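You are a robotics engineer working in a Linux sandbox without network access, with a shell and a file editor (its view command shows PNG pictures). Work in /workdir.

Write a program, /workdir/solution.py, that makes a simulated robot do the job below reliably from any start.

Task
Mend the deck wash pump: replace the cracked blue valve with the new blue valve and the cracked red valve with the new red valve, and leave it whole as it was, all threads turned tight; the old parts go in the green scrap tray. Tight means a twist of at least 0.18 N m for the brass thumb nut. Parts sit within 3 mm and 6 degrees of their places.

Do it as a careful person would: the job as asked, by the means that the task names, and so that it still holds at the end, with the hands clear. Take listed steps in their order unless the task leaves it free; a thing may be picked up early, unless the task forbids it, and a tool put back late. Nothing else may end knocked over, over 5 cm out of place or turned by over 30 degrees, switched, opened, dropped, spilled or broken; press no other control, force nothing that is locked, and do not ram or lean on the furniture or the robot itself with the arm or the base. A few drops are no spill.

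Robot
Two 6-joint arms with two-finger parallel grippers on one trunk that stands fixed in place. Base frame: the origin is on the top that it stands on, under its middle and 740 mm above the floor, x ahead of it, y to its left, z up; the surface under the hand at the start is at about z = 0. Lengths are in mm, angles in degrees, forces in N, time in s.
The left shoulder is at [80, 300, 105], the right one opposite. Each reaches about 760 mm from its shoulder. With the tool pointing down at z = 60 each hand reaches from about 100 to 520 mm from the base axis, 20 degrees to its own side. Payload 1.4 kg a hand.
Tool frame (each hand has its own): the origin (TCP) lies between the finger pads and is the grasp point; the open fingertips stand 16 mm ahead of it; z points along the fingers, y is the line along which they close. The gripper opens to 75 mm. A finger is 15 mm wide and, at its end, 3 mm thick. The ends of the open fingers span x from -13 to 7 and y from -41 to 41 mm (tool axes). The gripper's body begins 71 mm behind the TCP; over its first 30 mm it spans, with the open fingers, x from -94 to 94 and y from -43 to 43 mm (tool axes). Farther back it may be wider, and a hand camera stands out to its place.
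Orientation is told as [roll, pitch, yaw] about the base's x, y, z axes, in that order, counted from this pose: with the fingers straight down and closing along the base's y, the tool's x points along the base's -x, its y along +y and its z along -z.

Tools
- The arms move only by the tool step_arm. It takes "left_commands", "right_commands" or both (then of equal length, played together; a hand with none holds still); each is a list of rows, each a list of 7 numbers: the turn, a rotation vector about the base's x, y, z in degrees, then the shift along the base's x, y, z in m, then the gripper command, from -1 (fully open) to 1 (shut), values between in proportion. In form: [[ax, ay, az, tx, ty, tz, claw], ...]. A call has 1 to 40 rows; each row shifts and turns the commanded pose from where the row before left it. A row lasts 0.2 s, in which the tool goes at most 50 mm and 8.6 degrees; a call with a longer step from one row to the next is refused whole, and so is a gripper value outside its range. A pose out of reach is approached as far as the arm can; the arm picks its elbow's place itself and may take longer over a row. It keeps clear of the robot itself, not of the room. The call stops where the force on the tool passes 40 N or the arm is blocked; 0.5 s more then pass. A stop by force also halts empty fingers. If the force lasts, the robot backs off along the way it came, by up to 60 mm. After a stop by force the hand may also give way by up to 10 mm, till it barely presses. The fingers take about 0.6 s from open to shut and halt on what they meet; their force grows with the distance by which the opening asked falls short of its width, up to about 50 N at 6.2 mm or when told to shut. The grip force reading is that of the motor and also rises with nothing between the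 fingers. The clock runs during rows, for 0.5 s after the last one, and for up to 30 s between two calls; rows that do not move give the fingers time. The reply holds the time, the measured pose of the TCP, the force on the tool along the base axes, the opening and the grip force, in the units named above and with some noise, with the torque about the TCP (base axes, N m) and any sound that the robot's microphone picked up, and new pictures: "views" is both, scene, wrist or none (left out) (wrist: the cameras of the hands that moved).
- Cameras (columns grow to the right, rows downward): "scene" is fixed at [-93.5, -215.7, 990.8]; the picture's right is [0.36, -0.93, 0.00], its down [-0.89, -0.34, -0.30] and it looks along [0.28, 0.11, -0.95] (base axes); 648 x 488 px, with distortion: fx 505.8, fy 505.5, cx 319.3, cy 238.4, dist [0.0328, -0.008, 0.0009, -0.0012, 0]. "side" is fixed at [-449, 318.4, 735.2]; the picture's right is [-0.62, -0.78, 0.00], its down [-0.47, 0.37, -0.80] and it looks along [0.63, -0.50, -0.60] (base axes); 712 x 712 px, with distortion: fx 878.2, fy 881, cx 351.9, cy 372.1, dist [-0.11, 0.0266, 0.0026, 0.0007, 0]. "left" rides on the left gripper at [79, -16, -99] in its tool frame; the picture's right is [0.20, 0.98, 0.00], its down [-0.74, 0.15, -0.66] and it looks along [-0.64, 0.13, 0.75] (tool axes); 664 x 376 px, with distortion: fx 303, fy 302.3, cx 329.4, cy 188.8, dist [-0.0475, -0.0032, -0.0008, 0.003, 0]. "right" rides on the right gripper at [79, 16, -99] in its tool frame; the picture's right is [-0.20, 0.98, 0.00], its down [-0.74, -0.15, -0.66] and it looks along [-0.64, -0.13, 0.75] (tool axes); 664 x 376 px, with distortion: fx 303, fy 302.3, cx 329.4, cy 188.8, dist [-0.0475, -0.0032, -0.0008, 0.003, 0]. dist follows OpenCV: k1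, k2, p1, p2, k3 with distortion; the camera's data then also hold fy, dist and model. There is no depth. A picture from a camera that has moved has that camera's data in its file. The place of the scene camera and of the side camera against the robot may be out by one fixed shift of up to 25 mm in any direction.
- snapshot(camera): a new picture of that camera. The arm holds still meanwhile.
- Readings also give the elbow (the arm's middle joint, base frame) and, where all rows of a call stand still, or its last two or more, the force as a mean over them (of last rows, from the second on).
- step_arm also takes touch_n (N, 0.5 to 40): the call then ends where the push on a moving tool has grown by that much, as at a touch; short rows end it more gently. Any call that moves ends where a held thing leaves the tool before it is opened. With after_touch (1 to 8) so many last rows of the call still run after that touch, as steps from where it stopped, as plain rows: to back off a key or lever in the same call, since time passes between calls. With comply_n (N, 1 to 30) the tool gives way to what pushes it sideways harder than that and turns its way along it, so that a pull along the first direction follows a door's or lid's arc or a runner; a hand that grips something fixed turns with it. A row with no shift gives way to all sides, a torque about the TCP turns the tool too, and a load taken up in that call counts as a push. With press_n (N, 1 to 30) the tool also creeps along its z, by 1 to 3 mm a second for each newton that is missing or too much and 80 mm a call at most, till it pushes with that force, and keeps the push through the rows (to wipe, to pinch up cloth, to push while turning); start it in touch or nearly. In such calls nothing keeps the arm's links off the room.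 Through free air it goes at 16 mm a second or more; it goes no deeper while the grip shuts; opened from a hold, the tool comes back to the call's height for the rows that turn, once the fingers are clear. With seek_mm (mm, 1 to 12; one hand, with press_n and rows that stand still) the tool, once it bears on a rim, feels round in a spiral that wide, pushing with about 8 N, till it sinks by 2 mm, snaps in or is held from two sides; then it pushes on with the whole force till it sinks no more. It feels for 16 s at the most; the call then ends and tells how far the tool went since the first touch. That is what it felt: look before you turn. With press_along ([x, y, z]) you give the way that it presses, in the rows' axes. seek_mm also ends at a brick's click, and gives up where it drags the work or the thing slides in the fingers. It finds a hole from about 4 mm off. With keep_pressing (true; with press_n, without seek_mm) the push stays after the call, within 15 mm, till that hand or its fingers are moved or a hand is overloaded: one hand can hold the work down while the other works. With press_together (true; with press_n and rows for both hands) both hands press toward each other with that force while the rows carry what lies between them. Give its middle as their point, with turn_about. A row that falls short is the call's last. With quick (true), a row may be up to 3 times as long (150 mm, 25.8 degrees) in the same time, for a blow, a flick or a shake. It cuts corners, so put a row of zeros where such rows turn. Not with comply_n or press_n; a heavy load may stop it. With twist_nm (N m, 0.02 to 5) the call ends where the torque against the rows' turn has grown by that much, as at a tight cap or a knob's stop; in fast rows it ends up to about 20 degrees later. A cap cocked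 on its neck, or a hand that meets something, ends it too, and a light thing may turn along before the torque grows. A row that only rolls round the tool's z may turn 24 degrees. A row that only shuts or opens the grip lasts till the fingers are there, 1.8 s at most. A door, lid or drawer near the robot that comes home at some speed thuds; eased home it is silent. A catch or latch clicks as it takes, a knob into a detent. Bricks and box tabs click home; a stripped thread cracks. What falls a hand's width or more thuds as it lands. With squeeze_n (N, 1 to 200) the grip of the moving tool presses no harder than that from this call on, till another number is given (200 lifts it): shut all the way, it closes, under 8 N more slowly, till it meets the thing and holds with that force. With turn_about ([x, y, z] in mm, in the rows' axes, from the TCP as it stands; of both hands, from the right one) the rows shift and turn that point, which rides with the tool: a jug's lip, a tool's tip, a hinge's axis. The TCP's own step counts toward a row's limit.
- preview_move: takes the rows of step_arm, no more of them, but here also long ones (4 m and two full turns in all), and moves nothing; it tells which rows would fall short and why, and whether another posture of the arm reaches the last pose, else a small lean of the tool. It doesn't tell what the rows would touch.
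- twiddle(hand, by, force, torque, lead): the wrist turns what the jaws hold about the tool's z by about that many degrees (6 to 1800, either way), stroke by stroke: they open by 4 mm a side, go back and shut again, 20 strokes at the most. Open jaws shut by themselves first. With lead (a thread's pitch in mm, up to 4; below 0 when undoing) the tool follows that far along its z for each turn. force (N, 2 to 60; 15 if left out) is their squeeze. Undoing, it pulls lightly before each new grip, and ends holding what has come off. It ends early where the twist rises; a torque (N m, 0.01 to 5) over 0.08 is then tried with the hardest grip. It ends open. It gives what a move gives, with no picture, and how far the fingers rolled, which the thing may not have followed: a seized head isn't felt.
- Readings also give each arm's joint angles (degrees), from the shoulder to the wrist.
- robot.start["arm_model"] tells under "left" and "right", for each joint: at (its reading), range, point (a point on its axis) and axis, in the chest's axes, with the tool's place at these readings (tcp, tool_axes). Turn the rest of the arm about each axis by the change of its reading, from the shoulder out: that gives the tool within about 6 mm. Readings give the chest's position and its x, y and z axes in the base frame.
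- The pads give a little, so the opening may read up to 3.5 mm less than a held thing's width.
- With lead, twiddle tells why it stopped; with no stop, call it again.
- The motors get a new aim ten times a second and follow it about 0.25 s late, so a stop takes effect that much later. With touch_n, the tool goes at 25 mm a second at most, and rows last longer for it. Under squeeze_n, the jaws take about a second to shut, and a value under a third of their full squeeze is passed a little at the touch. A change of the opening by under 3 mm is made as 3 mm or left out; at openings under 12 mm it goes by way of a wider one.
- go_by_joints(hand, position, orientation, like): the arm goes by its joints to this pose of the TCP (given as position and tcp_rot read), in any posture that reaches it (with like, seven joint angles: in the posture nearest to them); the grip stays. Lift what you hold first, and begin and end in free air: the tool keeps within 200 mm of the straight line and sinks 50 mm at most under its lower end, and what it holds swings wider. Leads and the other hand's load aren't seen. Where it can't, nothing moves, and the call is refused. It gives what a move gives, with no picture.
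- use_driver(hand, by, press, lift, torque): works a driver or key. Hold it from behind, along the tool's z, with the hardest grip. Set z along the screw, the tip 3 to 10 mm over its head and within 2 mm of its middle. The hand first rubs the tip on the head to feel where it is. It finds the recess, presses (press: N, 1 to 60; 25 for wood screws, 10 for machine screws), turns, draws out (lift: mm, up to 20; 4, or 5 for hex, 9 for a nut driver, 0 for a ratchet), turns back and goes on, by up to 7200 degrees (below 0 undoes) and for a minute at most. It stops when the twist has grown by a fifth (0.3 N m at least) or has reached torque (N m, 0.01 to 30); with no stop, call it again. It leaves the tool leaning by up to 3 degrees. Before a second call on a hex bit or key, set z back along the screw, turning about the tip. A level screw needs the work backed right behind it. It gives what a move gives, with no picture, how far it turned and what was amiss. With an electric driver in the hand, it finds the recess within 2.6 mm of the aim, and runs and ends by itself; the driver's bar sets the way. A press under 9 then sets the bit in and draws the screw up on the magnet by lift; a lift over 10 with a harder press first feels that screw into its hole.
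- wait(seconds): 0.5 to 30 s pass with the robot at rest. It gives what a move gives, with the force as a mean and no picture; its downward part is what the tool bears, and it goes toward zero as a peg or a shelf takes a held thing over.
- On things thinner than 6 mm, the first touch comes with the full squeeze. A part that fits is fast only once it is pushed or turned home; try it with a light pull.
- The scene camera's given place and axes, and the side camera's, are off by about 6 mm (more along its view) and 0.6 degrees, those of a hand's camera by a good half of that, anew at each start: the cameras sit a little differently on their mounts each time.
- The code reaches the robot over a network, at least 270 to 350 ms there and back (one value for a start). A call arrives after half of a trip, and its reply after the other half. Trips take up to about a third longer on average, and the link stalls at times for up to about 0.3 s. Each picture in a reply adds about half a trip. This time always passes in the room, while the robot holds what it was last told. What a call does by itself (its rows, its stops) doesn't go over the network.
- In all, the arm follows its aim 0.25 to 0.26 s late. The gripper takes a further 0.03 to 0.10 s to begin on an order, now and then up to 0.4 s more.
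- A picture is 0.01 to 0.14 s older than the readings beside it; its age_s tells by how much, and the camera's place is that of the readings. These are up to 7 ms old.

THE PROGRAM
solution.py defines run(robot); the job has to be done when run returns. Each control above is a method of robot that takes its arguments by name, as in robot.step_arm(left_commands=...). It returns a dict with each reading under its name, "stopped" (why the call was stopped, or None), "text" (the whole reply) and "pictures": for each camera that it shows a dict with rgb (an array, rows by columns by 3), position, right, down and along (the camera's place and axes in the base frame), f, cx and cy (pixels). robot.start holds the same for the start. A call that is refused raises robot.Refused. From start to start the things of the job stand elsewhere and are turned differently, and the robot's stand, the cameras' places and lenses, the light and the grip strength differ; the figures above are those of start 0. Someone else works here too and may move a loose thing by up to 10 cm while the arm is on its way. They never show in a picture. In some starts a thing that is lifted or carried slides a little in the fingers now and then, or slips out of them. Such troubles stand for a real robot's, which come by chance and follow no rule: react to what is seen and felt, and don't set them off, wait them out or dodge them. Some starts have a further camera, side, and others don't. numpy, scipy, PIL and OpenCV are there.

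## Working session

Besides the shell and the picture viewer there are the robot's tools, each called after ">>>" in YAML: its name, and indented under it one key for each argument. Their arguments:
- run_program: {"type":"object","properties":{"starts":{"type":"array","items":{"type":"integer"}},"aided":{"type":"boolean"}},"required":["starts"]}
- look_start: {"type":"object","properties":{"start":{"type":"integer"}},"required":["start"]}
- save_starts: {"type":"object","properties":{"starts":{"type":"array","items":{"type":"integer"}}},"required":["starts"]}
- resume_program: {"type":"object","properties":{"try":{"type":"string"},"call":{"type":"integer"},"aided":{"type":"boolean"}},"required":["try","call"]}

Start 0 reads:
time_s: 0.0
left_position: [397.2, 297.1, 132.5]
left_tcp_rot: [-0.3, 0.1, 0.3]
left_ft_force: [-0.5, -0.9, 1.1]
left_wrist_torque: [0.0, -0.01, -0.03]
left_grip_width: 75.0
left_grip_force: 0.1
left_joint angles: [0.2, 24.9, 0.0, 72.5, 82.8, 89.7, 0.5]
left_elbow: [190.9, 299.0, 344.9]
right_position: [398.4, -297.7, 131.1]
right_tcp_rot: [0.3, -0.2, -0.2]
right_ft_force: [-0.2, 0.1, 0.1]
right_wrist_torque: [-0.03, 0.0, 0.01]
right_grip_width: 75.0
right_grip_force: 0.1
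right_joint angles: [0.2, 24.8, 0.0, 72.8, 82.2, 89.7, 0.4]
right_elbow: [190.9, -299.9, 344.9]
chest position: [0.1, -0.0, 105.0]
chest axes: [[1.0, 0.0, 0.0], [0.0, 1.0, 0.0], [0.0, 0.0, 1.0]]
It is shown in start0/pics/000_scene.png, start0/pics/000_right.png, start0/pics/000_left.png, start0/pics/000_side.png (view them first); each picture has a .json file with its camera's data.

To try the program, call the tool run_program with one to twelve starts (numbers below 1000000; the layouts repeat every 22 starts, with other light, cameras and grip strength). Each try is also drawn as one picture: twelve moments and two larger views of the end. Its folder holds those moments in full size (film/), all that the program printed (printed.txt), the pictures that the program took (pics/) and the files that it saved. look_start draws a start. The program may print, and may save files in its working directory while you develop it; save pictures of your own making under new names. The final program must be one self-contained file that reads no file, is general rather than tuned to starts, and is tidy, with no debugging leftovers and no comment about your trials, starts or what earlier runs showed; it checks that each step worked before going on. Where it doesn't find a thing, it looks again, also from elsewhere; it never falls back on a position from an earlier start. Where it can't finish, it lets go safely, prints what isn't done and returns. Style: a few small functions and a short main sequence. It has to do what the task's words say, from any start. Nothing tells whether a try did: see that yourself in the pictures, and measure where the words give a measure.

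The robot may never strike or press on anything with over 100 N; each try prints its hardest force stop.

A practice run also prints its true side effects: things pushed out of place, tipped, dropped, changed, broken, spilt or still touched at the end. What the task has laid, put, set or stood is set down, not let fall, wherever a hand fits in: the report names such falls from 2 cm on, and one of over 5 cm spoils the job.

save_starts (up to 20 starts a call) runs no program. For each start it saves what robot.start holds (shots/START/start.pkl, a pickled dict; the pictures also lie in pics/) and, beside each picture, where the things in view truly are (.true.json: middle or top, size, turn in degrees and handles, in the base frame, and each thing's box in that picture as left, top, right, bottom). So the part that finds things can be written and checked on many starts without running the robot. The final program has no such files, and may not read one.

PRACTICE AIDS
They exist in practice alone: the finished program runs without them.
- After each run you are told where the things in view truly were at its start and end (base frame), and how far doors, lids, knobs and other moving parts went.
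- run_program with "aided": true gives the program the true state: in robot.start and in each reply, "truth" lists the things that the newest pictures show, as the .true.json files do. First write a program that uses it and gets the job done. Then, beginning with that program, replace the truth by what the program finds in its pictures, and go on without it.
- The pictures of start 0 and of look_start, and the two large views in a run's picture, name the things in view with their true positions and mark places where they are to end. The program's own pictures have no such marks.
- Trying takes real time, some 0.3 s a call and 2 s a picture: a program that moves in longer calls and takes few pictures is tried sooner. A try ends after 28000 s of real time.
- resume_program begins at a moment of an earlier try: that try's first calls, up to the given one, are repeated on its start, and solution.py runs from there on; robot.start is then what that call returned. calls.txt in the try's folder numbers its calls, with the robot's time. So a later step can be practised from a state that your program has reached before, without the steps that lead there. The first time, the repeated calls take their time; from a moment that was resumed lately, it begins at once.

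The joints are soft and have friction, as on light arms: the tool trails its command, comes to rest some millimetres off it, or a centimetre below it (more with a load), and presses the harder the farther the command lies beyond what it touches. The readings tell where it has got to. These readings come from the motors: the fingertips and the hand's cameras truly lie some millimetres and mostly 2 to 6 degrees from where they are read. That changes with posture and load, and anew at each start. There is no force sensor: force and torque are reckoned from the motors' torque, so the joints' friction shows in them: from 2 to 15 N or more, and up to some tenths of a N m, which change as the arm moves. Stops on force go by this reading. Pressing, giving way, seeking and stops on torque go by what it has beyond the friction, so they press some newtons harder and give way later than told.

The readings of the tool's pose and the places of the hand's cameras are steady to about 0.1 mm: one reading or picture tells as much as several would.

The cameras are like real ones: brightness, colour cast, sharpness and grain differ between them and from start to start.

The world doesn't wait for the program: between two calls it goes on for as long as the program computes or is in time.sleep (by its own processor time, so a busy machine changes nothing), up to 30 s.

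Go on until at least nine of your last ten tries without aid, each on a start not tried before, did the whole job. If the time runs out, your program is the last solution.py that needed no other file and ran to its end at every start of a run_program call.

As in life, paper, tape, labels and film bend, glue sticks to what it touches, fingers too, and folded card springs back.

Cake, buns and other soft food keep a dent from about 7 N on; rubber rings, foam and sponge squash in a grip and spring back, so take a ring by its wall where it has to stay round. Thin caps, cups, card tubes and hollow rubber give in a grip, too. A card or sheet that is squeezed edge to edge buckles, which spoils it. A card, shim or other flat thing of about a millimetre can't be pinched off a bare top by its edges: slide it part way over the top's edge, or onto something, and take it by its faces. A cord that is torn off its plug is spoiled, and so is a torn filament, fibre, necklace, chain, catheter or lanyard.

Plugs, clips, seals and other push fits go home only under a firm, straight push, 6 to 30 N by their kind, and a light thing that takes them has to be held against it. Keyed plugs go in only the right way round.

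```bash
cd /workdir; ls -laR . | head -50; cat start0/pics/*.json; nproc; free -g; python3 -V; pip list 2>/dev/null
```

```text
.:
total 16
drwxr-xr-x  4 agent agent 4096 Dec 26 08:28 .
drwxr-xr-x 22 root  root  4096 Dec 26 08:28 ..
drwxr-xr-x  2 agent agent 4096 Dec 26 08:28 pics
drwxr-xr-x  3 agent agent 4096 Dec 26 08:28 start0

./pics:
total 8
drwxr-xr-x 2 agent agent 4096 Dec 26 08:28 .
drwxr-xr-x 4 agent agent 4096 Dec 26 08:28 ..

./start0:
total 12
drwxr-xr-x 3 agent agent 4096 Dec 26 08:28 .
drwxr-xr-x 4 agent agent 4096 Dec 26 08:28 ..
drwxr-xr-x 2 agent agent 4096 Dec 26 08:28 pics

./start0/pics:
total 1848
drwxr-xr-x 2 agent agent   4096 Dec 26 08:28 .
drwxr-xr-x 3 agent agent   4096 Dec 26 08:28 ..
-rw-r--r-- 1 agent agent    275 Jan  1  1970 000_left.json
-rw-r--r-- 1 agent agent 269412 Jan  1  1970 000_left.png
-rw-r--r-- 1 agent agent    276 Jan  1  1970 000_right.json
-rw-r--r-- 1 agent agent 353693 Jan  1  1970 000_right.png
-rw-r--r-- 1 agent agent    274 Jan  1  1970 000_scene.json
-rw-r--r-- 1 agent agent 495764 Jan  1  1970 000_scene.png
-rw-r--r-- 1 agent agent    272 Jan  1  1970 000_side.json
-rw-r--r-- 1 agent agent 739979 Jan  1  1970 000_side.png
{"position": [318.6, 281.8, 232.3], "right": [-0.2076, 0.9782, -0.0061], "down": [0.7394, 0.1609, 0.6537], "along": [0.6405, 0.1312, -0.7567], "f": 303.0, "cx": 329.4, "cy": 188.8, "fy": 302.3, "dist": [-0.0475, -0.0032, -0.0008, 0.003, 0], "model": "radial", "age_s": 0.029}{"position": [318.9, -281.7, 230.7], "right": [0.2058, 0.9785, 0.0054], "down": [0.7364, -0.1585, 0.6578], "along": [0.6445, -0.1314, -0.7533], "f": 303.0, "cx": 329.4, "cy": 188.8, "fy": 302.3, "dist": [-0.0475, -0.0032, -0.0008, 0.003, 0], "model": "radial", "age_s": 0.035}{"position": [-93.5, -215.7, 990.8], "right": [0.3614,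 -0.9324, 0.0], "down": [-0.8892, -0.3446, -0.3008], "along": [0.2805, 0.1087, -0.9537], "f": 505.8, "cx": 319.3, "cy": 238.4, "fy": 505.5, "dist": [0.0328, -0.008, 0.0009, -0.0012, 0], "model": "radial", "age_s": 0.091}{"position": [-449.0, 318.4, 735.2], "right": [-0.6225, -0.7826, 0.0], "down": [-0.4681, 0.3723, -0.8014], "along": [0.6272, -0.4989, -0.5982], "f": 878.2, "cx": 351.9, "cy": 372.1, "fy": 881.0, "dist": [-0.11, 0.0266, 0.0026, 0.0007, 0], "model": "radial", "age_s": 0.09}2
               total        used        free      shared  buff/cache   available
Mem:               3           0           3           0           0           3
Swap:              0           0           0
Python 3.13.15
```

View /workdir/start0/pics/000_scene.png

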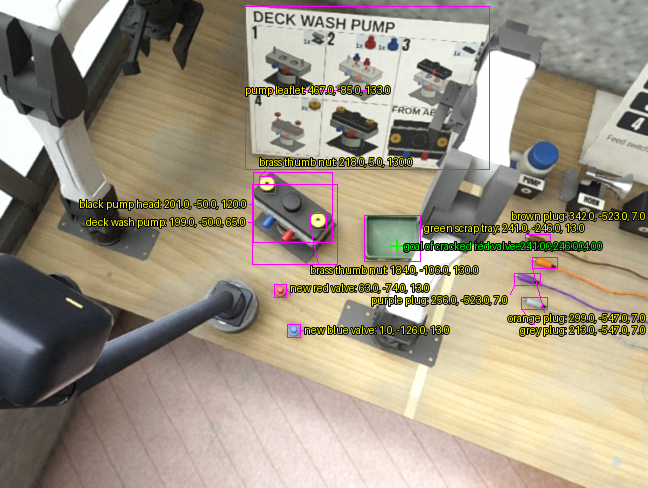

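View /workdir/start0/pics/000_side.png

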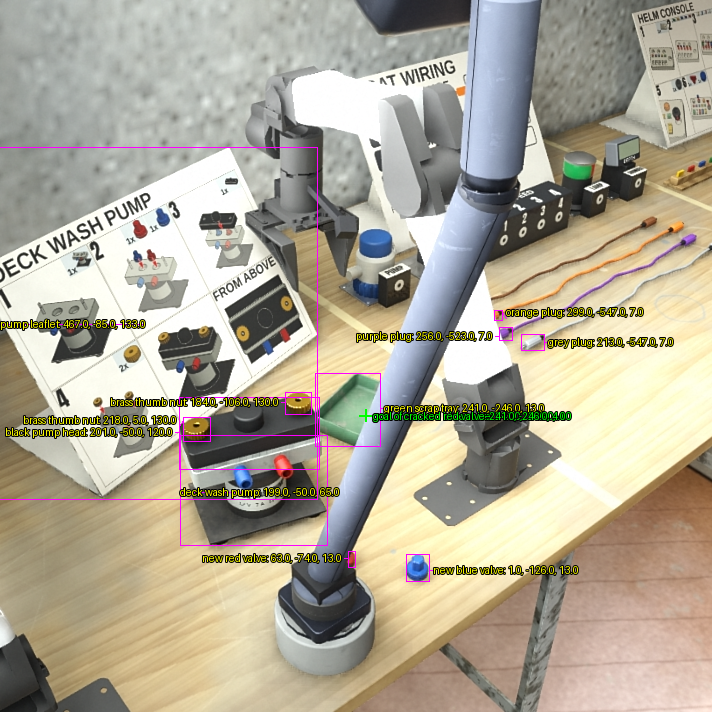

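View /workdir/start0/pics/000_left.png

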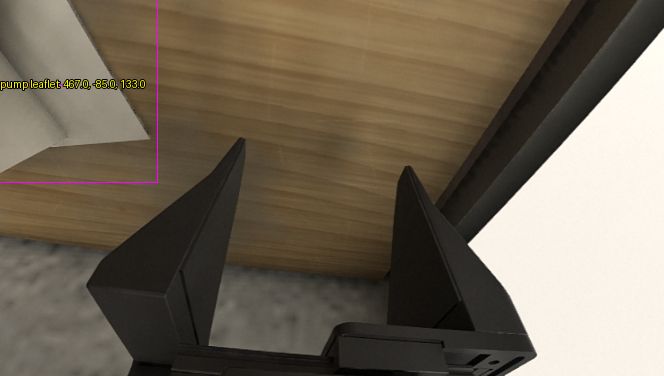

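View /workdir/start0/pics/000_right.png

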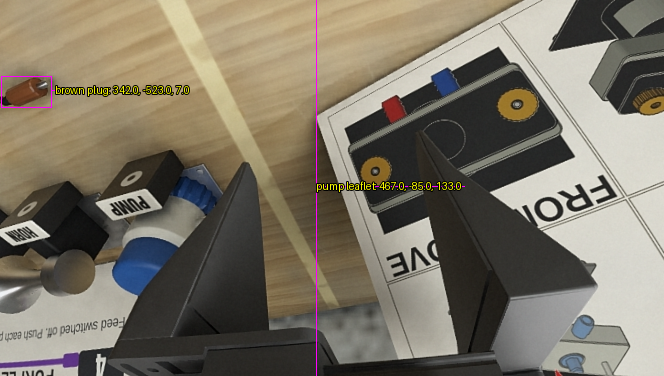

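>>> save_starts:
  starts: [0,1,2,3,4,5,6,7,8,9,10,11,12,13,14,15,16,17,18,19]

```text
shots/0: start.pkl, pics/000_scene.true.json, pics/000_right.true.json, pics/000_left.true.json, pics/000_side.true.json
shots/1: start.pkl, pics/000_scene.true.json, pics/000_right.true.json, pics/000_left.true.json, pics/000_side.true.json
shots/2: start.pkl, pics/000_scene.true.json, pics/000_right.true.json, pics/000_left.true.json, pics/000_side.true.json
shots/3: start.pkl, pics/000_scene.true.json, pics/000_right.true.json, pics/000_left.true.json, pics/000_side.true.json
shots/4: start.pkl, pics/000_scene.true.json, pics/000_right.true.json, pics/000_left.true.json, pics/000_side.true.json
shots/5: start.pkl, pics/000_scene.true.json, pics/000_right.true.json, pics/000_left.true.json, pics/000_side.true.json
shots/6: start.pkl, pics/000_scene.true.json, pics/000_right.true.json, pics/000_left.true.json, pics/000_side.true.json
shots/7: start.pkl, pics/000_scene.true.json, pics/000_right.true.json, pics/000_left.true.json, pics/000_side.true.json
shots/8: start.pkl, pics/000_scene.true.json, pics/000_right.true.json, pics/000_left.true.json, pics/000_side.true.json
shots/9: start.pkl, pics/000_scene.true.json, pics/000_right.true.json, pics/000_left.true.json, pics/000_side.true.json
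shots/10: start.pkl, pics/000_scene.true.json, pics/000_right.true.json, pics/000_left.true.json, pics/000_side.true.json
shots/11: start.pkl, pics/000_scene.true.json, pics/000_right.true.json, pics/000_left.true.json, pics/000_side.true.json
shots/12: start.pkl, pics/000_scene.true.json, pics/000_right.true.json, pics/000_left.true.json, pics/000_side.true.json
shots/13: start.pkl, pics/000_scene.true.json, pics/000_right.true.json, pics/000_left.true.json, pics/000_side.true.json
shots/14: start.pkl, pics/000_scene.true.json, pics/000_right.true.json, pics/000_left.true.json, pics/000_side.true.json
shots/15: start.pkl, pics/000_scene.true.json, pics/000_right.true.json, pics/000_left.true.json, pics/000_side.true.json
shots/16: start.pkl, pics/000_scene.true.json, pics/000_right.true.json, pics/000_left.true.json, pics/000_side.true.json
shots/17: start.pkl, pics/000_scene.true.json, pics/000_right.true.json, pics/000_left.true.json, pics/000_side.true.json
shots/18: start.pkl, pics/000_scene.true.json, pics/000_right.true.json, pics/000_left.true.json, pics/000_side.true.json
shots/19: start.pkl, pics/000_scene.true.json, pics/000_right.true.json, pics/000_left.true.json, pics/000_side.true.json
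```

>>> save_starts:
  starts: [20,21,22,23,24,25,26,27,28,29,30,31,32,33,34,35,36,37,38,39]

```text
shots/20: start.pkl, pics/000_scene.true.json, pics/000_right.true.json, pics/000_left.true.json, pics/000_side.true.json
shots/21: start.pkl, pics/000_scene.true.json, pics/000_right.true.json, pics/000_left.true.json, pics/000_side.true.json
shots/22: start.pkl, pics/000_scene.true.json, pics/000_right.true.json, pics/000_left.true.json, pics/000_side.true.json
shots/23: start.pkl, pics/000_scene.true.json, pics/000_right.true.json, pics/000_left.true.json, pics/000_side.true.json
shots/24: start.pkl, pics/000_scene.true.json, pics/000_right.true.json, pics/000_left.true.json, pics/000_side.true.json
shots/25: start.pkl, pics/000_scene.true.json, pics/000_right.true.json, pics/000_left.true.json, pics/000_side.true.json
shots/26: start.pkl, pics/000_scene.true.json, pics/000_right.true.json, pics/000_left.true.json, pics/000_side.true.json
shots/27: start.pkl, pics/000_scene.true.json, pics/000_right.true.json, pics/000_left.true.json, pics/000_side.true.json
shots/28: start.pkl, pics/000_scene.true.json, pics/000_right.true.json, pics/000_left.true.json, pics/000_side.true.json
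shots/29: start.pkl, pics/000_scene.true.json, pics/000_right.true.json, pics/000_left.true.json, pics/000_side.true.json
shots/30: start.pkl, pics/000_scene.true.json, pics/000_right.true.json, pics/000_left.true.json, pics/000_side.true.json
shots/31: start.pkl, pics/000_scene.true.json, pics/000_right.true.json, pics/000_left.true.json, pics/000_side.true.json
shots/32: start.pkl, pics/000_scene.true.json, pics/000_right.true.json, pics/000_left.true.json, pics/000_side.true.json
shots/33: start.pkl, pics/000_scene.true.json, pics/000_right.true.json, pics/000_left.true.json, pics/000_side.true.json
shots/34: start.pkl, pics/000_scene.true.json, pics/000_right.true.json, pics/000_left.true.json, pics/000_side.true.json
shots/35: start.pkl, pics/000_scene.true.json, pics/000_right.true.json, pics/000_left.true.json, pics/000_side.true.json
shots/36: start.pkl, pics/000_scene.true.json, pics/000_right.true.json, pics/000_left.true.json, pics/000_side.true.json
shots/37: start.pkl, pics/000_scene.true.json, pics/000_right.true.json, pics/000_left.true.json, pics/000_side.true.json
shots/38: start.pkl, pics/000_scene.true.json, pics/000_right.true.json, pics/000_left.true.json, pics/000_side.true.json
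shots/39: start.pkl, pics/000_scene.true.json, pics/000_right.true.json, pics/000_left.true.json, pics/000_side.true.json
```

```bash
cd /workdir; ls shots/0 shots/0/pics; cat shots/0/pics/000_scene.true.json; echo; cat shots/0/pics/000_side.true.json; echo; python3 -c "
import pickle
d=pickle.load(open('shots/0/start.pkl','rb'))
for k,v in d.items():
    if k=='pictures':
        for c,p in v.items(): print(c,{a:(b if a!='rgb' else b.shape) for a,b in p.items()})
    else: print(k,repr(v))
import cv2,scipy,numpy;print(cv2.__version__,scipy.__version__,numpy.__version__)
"; python3 -c "import matplotlib" ; python3 -c "import torch"; python3 -c "import sklearn"; which gcc
```

```text
shots/0:
pics
start.pkl

shots/0/pics:
000_left.json
000_left.png
000_left.true.json
000_right.json
000_right.png
000_right.true.json
000_scene.json
000_scene.png
000_scene.true.json
000_side.json
000_side.png
000_side.true.json
{"time_s": 0.0, "things": [{"name": "deck wash pump", "centre": [199.0, -50.0, 65.0], "size": [148.0, 109.0, 129.0], "yaw": -107.0, "tilt": 0, "foot_top_z": [0.0, 129.0], "box": [252, 184, 337, 264]}, {"name": "new blue valve", "centre": [1.0, -126.0, 13.0], "size": [24.0, 24.0, 25.0], "yaw": -89.0, "tilt": 0, "foot_top_z": [0.0, 25.0], "box": [287, 324, 300, 337]}, {"name": "new red valve", "centre": [63.0, -74.0, 13.0], "size": [24.0, 24.0, 25.0], "yaw": -58.0, "tilt": 0, "foot_top_z": [0.0, 25.0], "box": [274, 284, 286, 297]}, {"name": "black pump head", "centre": [201.0, -50.0, 120.0], "size": [148.0, 56.0, 40.0], "yaw": -107.0, "tilt": 0, "foot_top_z": [100.0, 140.0], "box": [253, 172, 332, 242]}, {"name": "brass thumb nut", "centre": [218.0, 5.0, 130.0], "size": [28.0, 27.0, 15.0], "yaw": -107.0, "tilt": 0, "foot_top_z": [122.0, 137.0], "box": [259, 176, 275,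 193]}, {"name": "brass thumb nut", "centre": [184.0, -106.0, 130.0], "size": [28.0, 27.0, 15.0], "yaw": -107.0, "tilt": 0, "foot_top_z": [122.0, 137.0], "box": [310, 213, 326, 229]}, {"name": "green scrap tray", "top": [241.0, -246.0, 4.0], "size": [100.0, 80.0], "yaw": 109.0}, {"name": "green scrap tray", "centre": [241.0, -246.0, 13.0], "size": [110.0, 90.0, 25.0], "yaw": -71.0, "tilt": 0, "foot_top_z": [0.0, 25.0], "box": [364, 215, 420, 261]}, {"name": "pump leaflet", "centre": [467.0, -85.0, 133.0], "size": [420.0, 193.0, 265.0], "yaw": -75.0, "tilt": 0, "foot_top_z": [0.0, 265.0], "box": [245, 6, 489, 169]}, {"name": "brown plug", "centre": [342.0, -523.0, 7.0], "size": [15.0, 15.0, 50.0], "yaw": 0.0, "tilt": 90, "foot_top_z": [-3.0, 17.0], "box": [525, 234, 550, 245]}, {"name": "purple plug", "centre": [256.0, -523.0, 7.0], "size": [15.0, 15.0, 50.0], "yaw": 0.0, "tilt": 90, "foot_top_z": [-3.0, 17.0], "box": [514, 273, 540, 285]}, {"name": "orange plug", "centre": [299.0, -547.0, 7.0], "size": [15.0, 15.0, 50.0], "yaw": 0.0, "tilt": 90, "foot_top_z": [-3.0, 17.0], "box": [532, 257, 557, 268]}, {"name": "grey plug", "centre": [213.0, -547.0, 7.0], "size": [15.0, 15.0, 50.0], "yaw": 0.0, "tilt": 90, "foot_top_z": [-3.0, 17.0], "box": [521, 297, 547, 309]}]}
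{"time_s": 0.0, "things": [{"name": "deck wash pump", "centre": [199.0, -50.0, 65.0], "size": [148.0, 109.0, 129.0], "yaw": -107.0, "tilt": 0, "foot_top_z": [0.0, 129.0], "box": [180, 435, 327, 545]}, {"name": "new blue valve", "centre": [1.0, -126.0, 13.0], "size": [24.0, 24.0, 25.0], "yaw": -89.0, "tilt": 0, "foot_top_z": [0.0, 25.0], "box": [406, 554, 429, 581]}, {"name": "new red valve", "centre": [63.0, -74.0, 13.0], "size": [24.0, 24.0, 25.0], "yaw": -58.0, "tilt": 0, "foot_top_z": [0.0, 25.0], "box": [348, 551, 355, 567]}, {"name": "black pump head", "centre": [201.0, -50.0, 120.0], "size": [148.0, 56.0, 40.0], "yaw": -107.0, "tilt": 0, "foot_top_z": [100.0, 140.0], "box": [179, 397, 319, 469]}, {"name": "brass thumb nut", "centre": [218.0, 5.0, 130.0], "size": [28.0, 27.0, 15.0], "yaw": -107.0, "tilt": 0, "foot_top_z": [122.0, 137.0], "box": [183, 417, 210, 441]}, {"name": "brass thumb nut", "centre": [184.0, -106.0, 130.0], "size": [28.0, 27.0, 15.0], "yaw": -107.0, "tilt": 0, "foot_top_z": [122.0, 137.0], "box": [285, 392, 311, 414]}, {"name": "green scrap tray", "top": [241.0, -246.0, 4.0], "size": [100.0, 80.0], "yaw": 109.0}, {"name": "green scrap tray", "centre": [241.0, -246.0, 13.0], "size": [110.0, 90.0, 25.0], "yaw": -71.0, "tilt": 0, "foot_top_z": [0.0, 25.0], "box": [315, 373, 380, 446]}, {"name": "pump leaflet", "centre": [467.0, -85.0, 133.0], "size": [420.0, 193.0, 265.0], "yaw": -75.0, "tilt": 0, "foot_top_z": [0.0, 265.0], "box": [-27, 147, 317, 499]}, {"name": "brown plug", "centre": [342.0, -523.0, 7.0], "size": [15.0, 15.0, 50.0], "yaw": 0.0, "tilt": 90, "foot_top_z": [-3.0, 17.0]}, {"name": "purple plug", "centre": [256.0, -523.0, 7.0], "size": [15.0, 15.0, 50.0], "yaw": 0.0, "tilt": 90, "foot_top_z": [-3.0, 17.0], "box": [499, 327, 512, 340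]}, {"name": "orange plug", "centre": [299.0, -547.0, 7.0], "size": [15.0, 15.0, 50.0], "yaw": 0.0, "tilt": 90, "foot_top_z": [-3.0, 17.0], "box": [494, 310, 502, 320]}, {"name": "grey plug", "centre": [213.0, -547.0, 7.0], "size": [15.0, 15.0, 50.0], "yaw": 0.0, "tilt": 90, "foot_top_z": [-3.0, 17.0], "box": [521, 334, 544, 350]}]}
stopped None
text 'time_s: 0.0\nleft_position: [397.2, 297.1, 132.5]\nleft_tcp_rot: [-0.3, 0.1, 0.3]\nleft_ft_force: [-0.5, -0.9, 1.1]\nleft_wrist_torque: [0.0, -0.01, -0.03]\nleft_grip_width: 75.0\nleft_grip_force: 0.1\nleft_joint angles: [0.2, 24.9, 0.0, 72.5, 82.8, 89.7, 0.5]\nleft_elbow: [190.9, 299.0, 344.9]\nright_position: [398.4, -297.7, 131.1]\nright_tcp_rot: [0.3, -0.2, -0.2]\nright_ft_force: [-0.2, 0.1, 0.1]\nright_wrist_torque: [-0.03, 0.0, 0.01]\nright_grip_width: 75.0\nright_grip_force: 0.1\nright_joint angles: [0.2, 24.8, 0.0, 72.8, 82.2, 89.7, 0.4]\nright_elbow: [190.9, -299.9, 344.9]\nchest position: [0.1, -0.0, 105.0]\nchest axes: [[1.0, 0.0, 0.0], [0.0, 1.0, 0.0], [0.0, 0.0, 1.0]]'
time_s 0.0
left_position [397.2, 297.1, 132.5]
left_tcp_rot [-0.3, 0.1, 0.3]
left_ft_force [-0.5, -0.9, 1.1]
left_wrist_torque [0.0, -0.01, -0.03]
left_grip_width 75.0
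left_grip_force 0.1
left_joint angles [0.2, 24.9, 0.0, 72.5, 82.8, 89.7, 0.5]
left_elbow [190.9, 299.0, 344.9]
right_position [398.4, -297.7, 131.1]
right_tcp_rot [0.3, -0.2, -0.2]
right_ft_force [-0.2, 0.1, 0.1]
right_wrist_torque [-0.03, 0.0, 0.01]
right_grip_width 75.0
right_grip_force 0.1
right_joint angles [0.2, 24.8, 0.0, 72.8, 82.2, 89.7, 0.4]
right_elbow [190.9, -299.9, 344.9]
chest position [0.1, -0.0, 105.0]
chest axes [[1.0, 0.0, 0.0], [0.0, 1.0, 0.0], [0.0, 0.0, 1.0]]
scene {'position': array([ -93.5, -215.7,  990.8]), 'right': array([ 0.3614, -0.9324,  0.    ]), 'down': array([-0.8892, -0.3446, -0.3008]), 'along': array([ 0.2805,  0.1087, -0.9537]), 'f': 505.8, 'cx': 319.3, 'cy': 238.4, 'fy': 505.5, 'dist': array([ 0.0328, -0.008 ,  0.0009, -0.0012,  0.    ]), 'model': 'radial', 'age_s': 0.091, 'rgb': (488, 648, 3)}
right {'position': array([ 318.9, -281.7,  230.7]), 'right': array([0.2058, 0.9785, 0.0054]), 'down': array([ 0.7364, -0.1585,  0.6578]), 'along': array([ 0.6445, -0.1314, -0.7533]), 'f': 303.0, 'cx': 329.4, 'cy': 188.8, 'fy': 302.3, 'dist': array([-0.0475, -0.0032, -0.0008,  0.003 ,  0.    ]), 'model': 'radial', 'age_s': 0.035, 'rgb': (376, 664, 3)}
left {'position': array([318.6, 281.8, 232.3]), 'right': array([-0.2076,  0.9782, -0.0061]), 'down': array([0.7394, 0.1609, 0.6537]), 'along': array([ 0.6405,  0.1312, -0.7567]), 'f': 303.0, 'cx': 329.4, 'cy': 188.8, 'fy': 302.3, 'dist': array([-0.0475, -0.0032, -0.0008,  0.003 ,  0.    ]), 'model': 'radial', 'age_s': 0.029, 'rgb': (376, 664, 3)}
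side {'position': array([-449. ,  318.4,  735.2]), 'right': array([-0.6225, -0.7826,  0.    ]), 'down': array([-0.4681,  0.3723, -0.8014]), 'along': array([ 0.6272, -0.4989, -0.5982]), 'f': 878.2, 'cx': 351.9, 'cy': 372.1, 'fy': 881.0, 'dist': array([-0.11  ,  0.0266,  0.0026,  0.0007,  0.    ]), 'model': 'radial', 'age_s': 0.09, 'rgb': (712, 712, 3)}
arm_model {'left': {'at': [0.23, 24.87, 0.0, 72.49, 82.76, 89.65, 0.53], 'range': [[-148.0, 173.0], [-88.0, 118.0], [0.0, 0.0], [2.0, 175.0], [-88.0, 88.0], [2.0, 178.0], [-118.0, 118.0]], 'point': [[60.0, 300.0, -40.9], [80.0, 299.9, 0.0], [80.0, 299.9, 0.0], [191.0, 299.5, 239.6], [441.7, 298.4, 267.7], [481.0, 298.3, 193.6], [441.5, 298.3, 158.4]], 'axis': [[0.0, 0.0, -1.0], [0.004, 1.0, 0.0], [0.0, 0.0, 0.0], [0.004, 1.0, 0.0], [0.004, 1.0, 0.0], [1.0, -0.004, -0.0019], [0.0019, 0.0061, 1.0]], 'slides': [False, False, False, False, False, False, False], 'tcp': [397.2, 297.2, 27.5], 'tool_axes': [[-1.0, -0.0052, 0.002], [-0.0052, 1.0, -0.0061], [-0.0019, -0.0061, -1.0]]}, 'right': {'at': [0.2, 24.84, 0.0, 72.82, 82.16, 89.71, 0.35], 'range': [[-148.0, 173.0], [-88.0, 118.0], [0.0, 0.0], [2.0, 175.0], [-88.0, 88.0], [2.0, 178.0], [-118.0, 118.0]], 'point': [[60.0, -300.0, -40.9], [80.0, -299.9, 0.0], [80.0, -299.9, 0.0], [190.9, -299.5, 239.6], [441.7, -298.7, 266.4], [481.5, -298.6, 192.5], [442.1, -298.5, 157.1]], 'axis': [[0.0, 0.0, 1.0], [-0.0034, 1.0, 0.0], [0.0, 0.0, 0.0], [-0.0034, 1.0, 0.0], [-0.0034, 1.0, 0.0], [-1.0, -0.0034, -0.0032], [0.0032, 0.0051, -1.0]], 'slides': [False, False, False, False, False, False, False], 'tcp': [398.5, -297.7, 26.0], 'tool_axes': [[-1.0, 0.0027, -0.0032], [0.0027, 1.0, 0.0051], [0.0032, 0.0051, -1.0]]}}
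4.12.0 1.16.1 2.3.5Traceback (most recent call last):
  File "<string>", line 1, in <module>
    import matplotlib
ModuleNotFoundError: No module named 'matplotlib'
Traceback (most recent call last):
  File "<string>", line 1, in <module>
    import torch
ModuleNotFoundError: No module named 'torch'
Traceback (most recent call last):
  File "<string>", line 1, in <module>
    import sklearn
ModuleNotFoundError: No module named 'sklearn'
which: no gcc in (/usr/local/sbin:/usr/local/bin:/usr/sbin:/usr/bin:/sbin:/bin)
```

```bash
cd /workdir; mkdir -p dev view; cat > dev/tab.py <<'E'
import json,glob,pickle
for s in range(40):
    d=pickle.load(open(f'shots/{s}/start.pkl','rb'))
    th={}
    for f in glob.glob(f'shots/{s}/pics/*.true.json'):
        for t in json.load(open(f))['things']:
            if 'centre' in t: th[(t['name'],tuple(t['centre']))]=t
    print(s,list(d['pictures']),d['pictures']['scene']['position'],d['pictures']['scene']['f'],d['left_position'],d['right_position'])
    print('    ',' | '.join(f"{k[0]} {[int(x) for x in k[1]]} {t['yaw']:.0f}"+(f" {[int(x) for x in t['size']]}" if s<22 and ('pump' in k[0] or 'tray' in k[0]) else '') for k,t in sorted(th.items()) if 'plug' not in k[0]))
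E
python3 dev/tab.py
python3 - <<'E'
from PIL import Image
import pickle
for g in range(4):
    W=Image.new('RGB',(648*3,488*2))
    for i in range(6):
        d=pickle.load(open(f'/workdir/shots/{g*6+i}/start.pkl','rb'))
        W.paste(Image.fromarray(d['pictures']['scene']['rgb']),((i%3)*648,(i//3)*488))
    W.save(f'/workdir/view/scenes{g}.png')
E
```

```text
0 ['scene', 'right', 'left', 'side'] [ -93.5 -215.7  990.8] 505.8 [397.2, 297.1, 132.5] [398.4, -297.7, 131.1]
     black pump head [201, -50, 120] -107 [148, 56, 40] | brass thumb nut [184, -106, 130] -107 | brass thumb nut [218, 5, 130] -107 | deck wash pump [199, -50, 65] -107 [148, 109, 129] | green scrap tray [241, -246, 13] -71 [110, 90, 25] | new blue valve [1, -126, 13] -89 | new red valve [63, -74, 13] -58 | pump leaflet [467, -85, 133] -75 [420, 193, 265]
1 ['scene', 'right', 'left', 'side'] [ 219.5   35.5 1014.2] 572.2 [398.5, 297.3, 131.8] [397.9, -297.6, 131.2]
     black pump head [166, -21, 120] -89 [148, 56, 40] | brass thumb nut [165, 37, 130] -89 | brass thumb nut [168, -79, 130] -89 | deck wash pump [164, -21, 65] -89 [148, 109, 129] | green scrap tray [203, -257, 13] -94 [110, 90, 25] | new blue valve [55, -108, 13] -88 | new red valve [166, -163, 13] -82 | pump leaflet [497, -9, 133] -94 [420, 193, 265]
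2 ['scene', 'right', 'left', 'side'] [-221.7 -198.8 1316.9] 658.0 [398.5, 297.6, 134.0] [308.2, -297.6, 130.8]
     black pump head [168, -9, 120] -108 [148, 56, 40] | brass thumb nut [150, -64, 130] -108 | brass thumb nut [185, 46, 130] -108 | deck wash pump [165, -8, 65] -108 [148, 109, 129] | green scrap tray [181, -183, 13] -90 [110, 90, 25] | new blue valve [6, -152, 13] -59 | new red valve [94, -155, 13] -72 | pump leaflet [402, -96, 133] -78 [420, 193, 265]
3 ['scene', 'right', 'left', 'side'] [-189.2  -41.6  979.2] 658.0 [398.2, 297.2, 131.6] [307.6, -297.8, 130.6]
     black pump head [148, -24, 120] -103 [148, 56, 40] | brass thumb nut [135, -81, 130] -103 | brass thumb nut [160, 32, 130] -103 | deck wash pump [145, -24, 65] -103 [148, 109, 129] | green scrap tray [233, -264, 13] -73 [110, 90, 25] | new blue valve [30, -169, 13] -84 | new red valve [125, -158, 13] -57 | pump leaflet [475, -155, 133] -86 [420, 193, 265]
4 ['scene', 'right', 'left', 'side'] [ 21.  238.6 972.8] 658.0 [398.9, 297.1, 132.0] [306.4, -297.6, 130.7]
     black pump head [170, -39, 120] -84 [148, 56, 40] | brass thumb nut [165, 19, 130] -84 | brass thumb nut [176, -96, 130] -84 | deck wash pump [168, -39, 65] -84 [148, 109, 129] | green scrap tray [296, -231, 13] -94 [110, 90, 25] | new blue valve [176, -230, 13] -76 | new red valve [127, -169, 13] -83 | pump leaflet [501, -89, 133] -99 [420, 193, 265]
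5 ['scene', 'right', 'left', 'side'] [-121.9  210.4  969.9] 658.0 [306.0, 297.6, 132.4] [397.0, -297.4, 131.3]
     black pump head [161, 17, 120] -108 [148, 56, 40] | brass thumb nut [143, -38, 130] -108 | brass thumb nut [179, 72, 130] -108 | deck wash pump [159, 18, 65] -108 [148, 109, 129] | green scrap tray [227, -192, 13] -94 [110, 90, 25] | new blue valve [51, -96, 13] -57 | new red valve [100, -109, 13] -71 | pump leaflet [446, 58, 133] -87 [420, 193, 265]
6 ['scene', 'right', 'left', 'side'] [   6.    68.5 1034.3] 658.0 [398.9, 297.2, 128.6] [307.1, -297.7, 130.6]
     black pump head [168, -17, 120] -96 [148, 56, 40] | brass thumb nut [162, -74, 130] -96 | brass thumb nut [174, 41, 130] -96 | deck wash pump [166, -16, 65] -96 [148, 109, 129] | green scrap tray [166, -237, 13] -89 [110, 90, 25] | new blue valve [-92, -104, 13] -97 | new red valve [76, -133, 13] -97 | pump leaflet [405, -58, 133] -81 [420, 193, 265]
7 ['scene', 'right', 'left', 'side'] [-145.1 -126.9  984.7] 558.9 [398.3, 297.4, 131.5] [306.9, -298.0, 130.8]
     black pump head [162, -32, 120] -96 [148, 56, 40] | brass thumb nut [156, -90, 130] -96 | brass thumb nut [168, 26, 130] -96 | deck wash pump [159, -32, 65] -96 [148, 109, 129] | green scrap tray [217, -227, 13] -110 [110, 90, 25] | new blue valve [10, -167, 13] -105 | new red valve [95, -164, 13] -67 | pump leaflet [445, -44, 133] -87 [420, 193, 265]
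8 ['scene', 'right', 'left', 'side'] [ -46.8    5.5 1018.6] 561.7 [306.8, 297.4, 131.6] [398.2, -297.3, 130.9]
     black pump head [189, -38, 120] -67 [148, 56, 40] | brass thumb nut [166, 16, 130] -67 | brass thumb nut [212, -91, 130] -67 | deck wash pump [186, -39, 65] -67 [148, 109, 129] | green scrap tray [250, -219, 13] -78 [110, 90, 25] | new blue valve [61, -87, 13] -63 | new red valve [99, -190, 13] -87 | pump leaflet [452, 35, 133] -88 [420, 193, 265]
9 ['scene', 'right', 'left', 'side'] [-50.1 248.9 969.1] 658.0 [308.6, 297.3, 131.5] [398.0, -297.7, 131.2]
     black pump head [165, -13, 120] -93 [148, 56, 40] | brass thumb nut [162, -71, 130] -93 | brass thumb nut [167, 45, 130] -93 | deck wash pump [162, -13, 65] -93 [148, 109, 129] | green scrap tray [217, -203, 13] -72 [110, 90, 25] | new blue valve [6, -154, 13] -103 | new red valve [118, -123, 13] -70 | pump leaflet [455, 53, 133] -95 [420, 193, 265]
10 ['scene', 'right', 'left', 'side'] [ 239.1   28.4 1034.7] 492.4 [396.5, 297.2, 132.1] [307.9, -297.7, 130.6]
     black pump head [178, 15, 120] -123 [148, 56, 40] | brass thumb nut [146, -33, 130] -123 | brass thumb nut [210, 64, 130] -123 | deck wash pump [176, 17, 65] -123 [148, 109, 129] | green scrap tray [254, -235, 13] -87 [110, 90, 25] | new blue valve [-5, -163, 13] -90 | new red valve [69, -124, 13] -57 | pump leaflet [454, -143, 133] -100 [420, 193, 265]
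11 ['scene', 'right', 'left', 'side'] [ -24.1   86.4 1014.3] 647.4 [398.9, 297.2, 131.6] [397.7, -297.3, 131.2]
     black pump head [158, -47, 120] -103 [148, 56, 40] | brass thumb nut [146, -103, 130] -103 | brass thumb nut [171, 10, 130] -103 | deck wash pump [156, -46, 65] -103 [148, 109, 129] | green scrap tray [221, -246, 13] -103 [110, 90, 25] | new blue valve [49, -79, 13] -100 | new red valve [87, -175, 13] -128 | pump leaflet [503, 7, 133] -98 [420, 193, 265]
12 ['scene', 'right', 'left', 'side'] [-258.  -177.6 1321.9] 658.0 [398.7, 297.4, 132.1] [399.5, -297.4, 130.9]
     black pump head [157, -37, 120] -85 [148, 56, 40] | brass thumb nut [152, 21, 130] -85 | brass thumb nut [162, -95, 130] -85 | deck wash pump [154, -37, 65] -85 [148, 109, 129] | green scrap tray [177, -218, 13] -88 [110, 90, 25] | new blue valve [-1, -150, 13] -121 | new red valve [75, -167, 13] -63 | pump leaflet [377, 48, 133] -84 [420, 193, 265]
13 ['scene', 'right', 'left', 'side'] [ -89.1   72.4 1032. ] 658.0 [396.5, 297.3, 131.6] [307.0, -297.6, 130.8]
     black pump head [165, -41, 120] -110 [148, 56, 40] | brass thumb nut [145, -95, 130] -110 | brass thumb nut [186, 13, 130] -110 | deck wash pump [163, -40, 65] -110 [148, 109, 129] | green scrap tray [217, -242, 13] -96 [110, 90, 25] | new blue valve [49, -168, 13] -68 | new red valve [40, -70, 13] -122 | pump leaflet [449, -40, 133] -97 [420, 193, 265]
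14 ['scene', 'right', 'left', 'side'] [-116.7 -150.4  982.4] 545.0 [399.2, 297.1, 130.7] [306.4, -297.8, 131.0]
     black pump head [149, -14, 120] -74 [148, 56, 40] | brass thumb nut [133, 42, 130] -74 | brass thumb nut [165, -70, 130] -74 | deck wash pump [147, -15, 65] -74 [148, 109, 129] | green scrap tray [243, -200, 13] -91 [110, 90, 25] | new blue valve [81, -139, 13] -86 | new red valve [108, -183, 13] -91 | pump leaflet [439, -100, 133] -93 [420, 193, 265]
15 ['scene', 'right', 'left', 'side'] [ 14.9 292.7 985.1] 593.1 [398.8, 297.6, 131.7] [399.3, -297.4, 130.7]
     black pump head [155, -18, 120] -88 [148, 56, 40] | brass thumb nut [154, 40, 130] -88 | brass thumb nut [157, -76, 130] -88 | deck wash pump [153, -18, 65] -88 [148, 109, 129] | green scrap tray [221, -180, 13] -56 [110, 90, 25] | new blue valve [117, -250, 13] -93 | new red valve [27, -167, 13] -63 | pump leaflet [494, -12, 133] -107 [420, 193, 265]
16 ['scene', 'right', 'left', 'side'] [ -34.5   -1.1 1035.9] 541.0 [397.1, 297.5, 131.5] [399.0, -297.5, 130.8]
     black pump head [175, -3, 120] -71 [148, 56, 40] | brass thumb nut [157, 52, 130] -71 | brass thumb nut [194, -58, 130] -71 | deck wash pump [173, -3, 65] -71 [148, 109, 129] | green scrap tray [206, -212, 13] -84 [110, 90, 25] | new blue valve [-22, -182, 13] -124 | new red valve [68, -149, 13] -94 | pump leaflet [482, -110, 133] -87 [420, 193, 265]
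17 ['scene', 'right', 'left', 'side'] [ -64.8  126.9 1027.6] 658.0 [398.6, 297.9, 132.0] [399.2, -298.0, 131.0]
     black pump head [142, -38, 120] -107 [148, 56, 40] | brass thumb nut [126, -94, 130] -107 | brass thumb nut [159, 17, 130] -107 | deck wash pump [140, -38, 65] -107 [148, 109, 129] | green scrap tray [204, -217, 13] -96 [110, 90, 25] | new blue valve [-70, -85, 13] -118 | new red valve [30, -135, 13] -92 | pump leaflet [447, 47, 133] -111 [420, 193, 265]
18 ['scene', 'right', 'left', 'side'] [ -78.8 -161.4 1013.2] 483.4 [398.3, 297.4, 132.2] [398.8, -297.5, 131.1]
     black pump head [142, -10, 120] -70 [148, 56, 40] | brass thumb nut [123, 44, 130] -70 | brass thumb nut [162, -65, 130] -70 | deck wash pump [140, -11, 65] -70 [148, 109, 129] | green scrap tray [215, -205, 13] -73 [110, 90, 25] | new blue valve [-18, -84, 13] -119 | new red valve [59, -154, 13] -59 | pump leaflet [442, -11, 133] -81 [420, 193, 265]
19 ['scene', 'right', 'left', 'side'] [ -90.8   95.3 1037.4] 658.0 [399.8, 297.1, 118.4] [400.1, -296.9, 130.8]
     black pump head [154, -47, 120] -73 [148, 56, 40] | brass thumb nut [137, 8, 130] -73 | brass thumb nut [171, -103, 130] -73 | deck wash pump [151, -48, 65] -73 [148, 109, 129] | green scrap tray [181, -258, 13] -106 [110, 90, 25] | new blue valve [-61, -136, 13] -109 | new red valve [46, -176, 13] -67 | pump leaflet [408, 0, 133] -93 [420, 193, 265]
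20 ['scene', 'right', 'left', 'side'] [-139.7 -100.2  988.6] 575.2 [399.1, 297.2, 125.0] [399.1, -297.6, 130.9]
     black pump head [145, -28, 120] -106 [148, 56, 40] | brass thumb nut [129, -84, 130] -106 | brass thumb nut [161, 28, 130] -106 | deck wash pump [142, -27, 65] -106 [148, 109, 129] | green scrap tray [195, -213, 13] -87 [110, 90, 25] | new blue valve [-46, -161, 13] -120 | new red valve [98, -152, 13] -95 | pump leaflet [422, 7, 133] -83 [420, 193, 265]
21 ['scene', 'right', 'left', 'side'] [ 13.9 275.3 972.9] 658.0 [396.7, 297.1, 132.3] [398.8, -297.4, 130.9]
     black pump head [152, -24, 120] -98 [148, 56, 40] | brass thumb nut [144, -82, 130] -98 | brass thumb nut [161, 33, 130] -98 | deck wash pump [150, -24, 65] -98 [148, 109, 129] | green scrap tray [209, -256, 13] -101 [110, 90, 25] | new blue valve [13, -188, 13] -76 | new red valve [120, -224, 13] -57 | pump leaflet [456, 35, 133] -100 [420, 193, 265]
22 ['scene', 'right', 'left', 'side'] [ -77.6  -81.4 1018.7] 510.0 [397.4, 297.2, 132.8] [398.5, -297.7, 131.1]
     black pump head [201, -50, 120] -107 | brass thumb nut [184, -106, 130] -107 | brass thumb nut [218, 5, 130] -107 | deck wash pump [199, -50, 65] -107 | green scrap tray [241, -246, 13] -71 | new blue valve [1, -126, 13] -89 | new red valve [63, -74, 13] -58 | pump leaflet [467, -85, 133] -75
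23 ['scene', 'right', 'left', 'side'] [-91.   55.8 974.5] 658.0 [398.5, 297.4, 131.7] [398.0, -297.6, 131.1]
     black pump head [166, -21, 120] -89 | brass thumb nut [165, 37, 130] -89 | brass thumb nut [168, -79, 130] -89 | deck wash pump [164, -21, 65] -89 | green scrap tray [203, -257, 13] -94 | new blue valve [55, -108, 13] -88 | new red valve [166, -163, 13] -82 | pump leaflet [497, -9, 133] -94
24 ['scene', 'right', 'left', 'side'] [-284.7  262.3  879.9] 658.0 [398.7, 297.3, 134.0] [308.0, -297.4, 130.5]
     black pump head [168, -9, 120] -108 | brass thumb nut [150, -64, 130] -108 | brass thumb nut [185, 46, 130] -108 | deck wash pump [165, -8, 65] -108 | green scrap tray [181, -183, 13] -90 | new blue valve [6, -152, 13] -59 | new red valve [94, -155, 13] -72 | pump leaflet [402, -96, 133] -78
25 ['scene', 'right', 'left', 'side'] [ 159.6  -96.  1041.3] 472.8 [398.1, 297.2, 131.3] [307.6, -297.8, 130.7]
     black pump head [148, -24, 120] -103 | brass thumb nut [135, -81, 130] -103 | brass thumb nut [160, 32, 130] -103 | deck wash pump [145, -24, 65] -103 | green scrap tray [233, -264, 13] -73 | new blue valve [30, -169, 13] -84 | new red valve [125, -158, 13] -57 | pump leaflet [475, -155, 133] -86
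26 ['scene', 'right', 'left', 'side'] [-34.  127.  987.8] 658.0 [398.8, 296.9, 131.7] [306.4, -297.6, 130.8]
     black pump head [170, -39, 120] -84 | brass thumb nut [165, 19, 130] -84 | brass thumb nut [176, -96, 130] -84 | deck wash pump [168, -39, 65] -84 | green scrap tray [296, -231, 13] -94 | new blue valve [176, -230, 13] -76 | new red valve [127, -169, 13] -83 | pump leaflet [501, -89, 133] -99
27 ['scene', 'right', 'left', 'side'] [ -63.4  -54.3 1012.5] 596.2 [305.8, 297.7, 132.7] [396.9, -297.3, 131.2]
     black pump head [161, 17, 120] -108 | brass thumb nut [143, -38, 130] -108 | brass thumb nut [179, 72, 130] -108 | deck wash pump [159, 18, 65] -108 | green scrap tray [227, -192, 13] -94 | new blue valve [51, -96, 13] -57 | new red valve [100, -109, 13] -71 | pump leaflet [446, 58, 133] -87
28 ['scene', 'right', 'left', 'side'] [-115.4  -61.8 1009.4] 594.8 [398.6, 296.9, 131.2] [307.2, -297.6, 130.6]
     black pump head [168, -17, 120] -96 | brass thumb nut [162, -74, 130] -96 | brass thumb nut [174, 41, 130] -96 | deck wash pump [166, -16, 65] -96 | green scrap tray [166, -237, 13] -89 | new blue valve [-92, -104, 13] -97 | new red valve [76, -133, 13] -97 | pump leaflet [405, -58, 133] -81
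29 ['scene', 'right', 'left', 'side'] [-305.3  -70.7 1306.8] 658.0 [398.3, 297.7, 131.8] [306.9, -297.8, 130.9]
     black pump head [162, -32, 120] -96 | brass thumb nut [156, -90, 130] -96 | brass thumb nut [168, 26, 130] -96 | deck wash pump [159, -32, 65] -96 | green scrap tray [217, -227, 13] -110 | new blue valve [10, -167, 13] -105 | new red valve [95, -164, 13] -67 | pump leaflet [445, -44, 133] -87
30 ['scene', 'right', 'left', 'side'] [-145.9  -95.4  985.4] 583.8 [306.8, 297.3, 131.8] [398.1, -297.3, 131.0]
     black pump head [189, -38, 120] -67 | brass thumb nut [166, 16, 130] -67 | brass thumb nut [212, -91, 130] -67 | deck wash pump [186, -39, 65] -67 | green scrap tray [250, -219, 13] -78 | new blue valve [61, -87, 13] -63 | new red valve [99, -190, 13] -87 | pump leaflet [452, 35, 133] -88
31 ['scene', 'right', 'left', 'side'] [-231.6  -10.8 1321.2] 658.0 [308.3, 297.2, 131.6] [397.9, -297.8, 131.2]
     black pump head [165, -13, 120] -93 | brass thumb nut [162, -71, 130] -93 | brass thumb nut [167, 45, 130] -93 | deck wash pump [162, -13, 65] -93 | green scrap tray [217, -203, 13] -72 | new blue valve [6, -154, 13] -103 | new red valve [118, -123, 13] -70 | pump leaflet [455, 53, 133] -95
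32 ['scene', 'right', 'left', 'side'] [  31.   -30.3 1040.9] 485.2 [396.4, 297.1, 132.3] [307.8, -297.7, 130.5]
     black pump head [178, 15, 120] -123 | brass thumb nut [146, -33, 130] -123 | brass thumb nut [210, 64, 130] -123 | deck wash pump [176, 17, 65] -123 | green scrap tray [254, -235, 13] -87 | new blue valve [-5, -163, 13] -90 | new red valve [69, -124, 13] -57 | pump leaflet [454, -143, 133] -100
33 ['scene', 'right', 'left', 'side'] [-256.  -202.4 1300.2] 658.0 [398.8, 296.9, 131.6] [397.9, -297.4, 131.1]
     black pump head [158, -47, 120] -103 | brass thumb nut [146, -103, 130] -103 | brass thumb nut [171, 10, 130] -103 | deck wash pump [156, -46, 65] -103 | green scrap tray [221, -246, 13] -103 | new blue valve [49, -79, 13] -100 | new red valve [87, -175, 13] -128 | pump leaflet [503, 7, 133] -98
34 ['scene', 'right', 'left', 'side'] [-115.1   12.3 1014.6] 585.7 [398.5, 299.2, 131.7] [399.3, -297.3, 130.8]
     black pump head [157, -37, 120] -85 | brass thumb nut [152, 21, 130] -85 | brass thumb nut [162, -95, 130] -85 | deck wash pump [154, -37, 65] -85 | green scrap tray [177, -218, 13] -88 | new blue valve [-1, -150, 13] -121 | new red valve [75, -167, 13] -63 | pump leaflet [377, 48, 133] -84
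35 ['scene', 'right', 'left', 'side'] [-170.5  179.1  992.5] 658.0 [396.2, 297.2, 131.7] [306.9, -297.5, 130.6]
     black pump head [165, -41, 120] -110 | brass thumb nut [145, -95, 130] -110 | brass thumb nut [186, 13, 130] -110 | deck wash pump [163, -40, 65] -110 | green scrap tray [217, -242, 13] -96 | new blue valve [49, -168, 13] -68 | new red valve [40, -70, 13] -122 | pump leaflet [449, -40, 133] -97
36 ['scene', 'right', 'left', 'side'] [-171.   -47.   976.2] 658.0 [399.2, 297.0, 130.8] [306.5, -297.9, 130.9]
     black pump head [149, -14, 120] -74 | brass thumb nut [133, 42, 130] -74 | brass thumb nut [165, -70, 130] -74 | deck wash pump [147, -15, 65] -74 | green scrap tray [243, -200, 13] -91 | new blue valve [81, -139, 13] -86 | new red valve [108, -183, 13] -91 | pump leaflet [439, -100, 133] -93
37 ['scene', 'right', 'left', 'side'] [ 31.4 291.2 987.4] 594.0 [398.4, 297.6, 131.6] [399.4, -297.4, 130.7]
     black pump head [155, -18, 120] -88 | brass thumb nut [154, 40, 130] -88 | brass thumb nut [157, -76, 130] -88 | deck wash pump [153, -18, 65] -88 | green scrap tray [221, -180, 13] -56 | new blue valve [117, -250, 13] -93 | new red valve [27, -167, 13] -63 | pump leaflet [494, -12, 133] -107
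38 ['scene', 'right', 'left', 'side'] [ -21.8 -257.9  997.2] 507.6 [396.9, 297.5, 131.9] [399.0, -297.6, 130.7]
     black pump head [175, -3, 120] -71 | brass thumb nut [157, 52, 130] -71 | brass thumb nut [194, -58, 130] -71 | deck wash pump [173, -3, 65] -71 | green scrap tray [206, -212, 13] -84 | new blue valve [-22, -182, 13] -124 | new red valve [68, -149, 13] -94 | pump leaflet [482, -110, 133] -87
39 ['scene', 'right', 'left', 'side'] [-138.1  245.3  981.1] 658.0 [398.2, 297.8, 132.2] [399.2, -298.1, 131.0]
     black pump head [142, -38, 120] -107 | brass thumb nut [126, -94, 130] -107 | brass thumb nut [159, 17, 130] -107 | deck wash pump [140, -38, 65] -107 | green scrap tray [204, -217, 13] -96 | new blue valve [-70, -85, 13] -118 | new red valve [30, -135, 13] -92 | pump leaflet [447, 47, 133] -111
```

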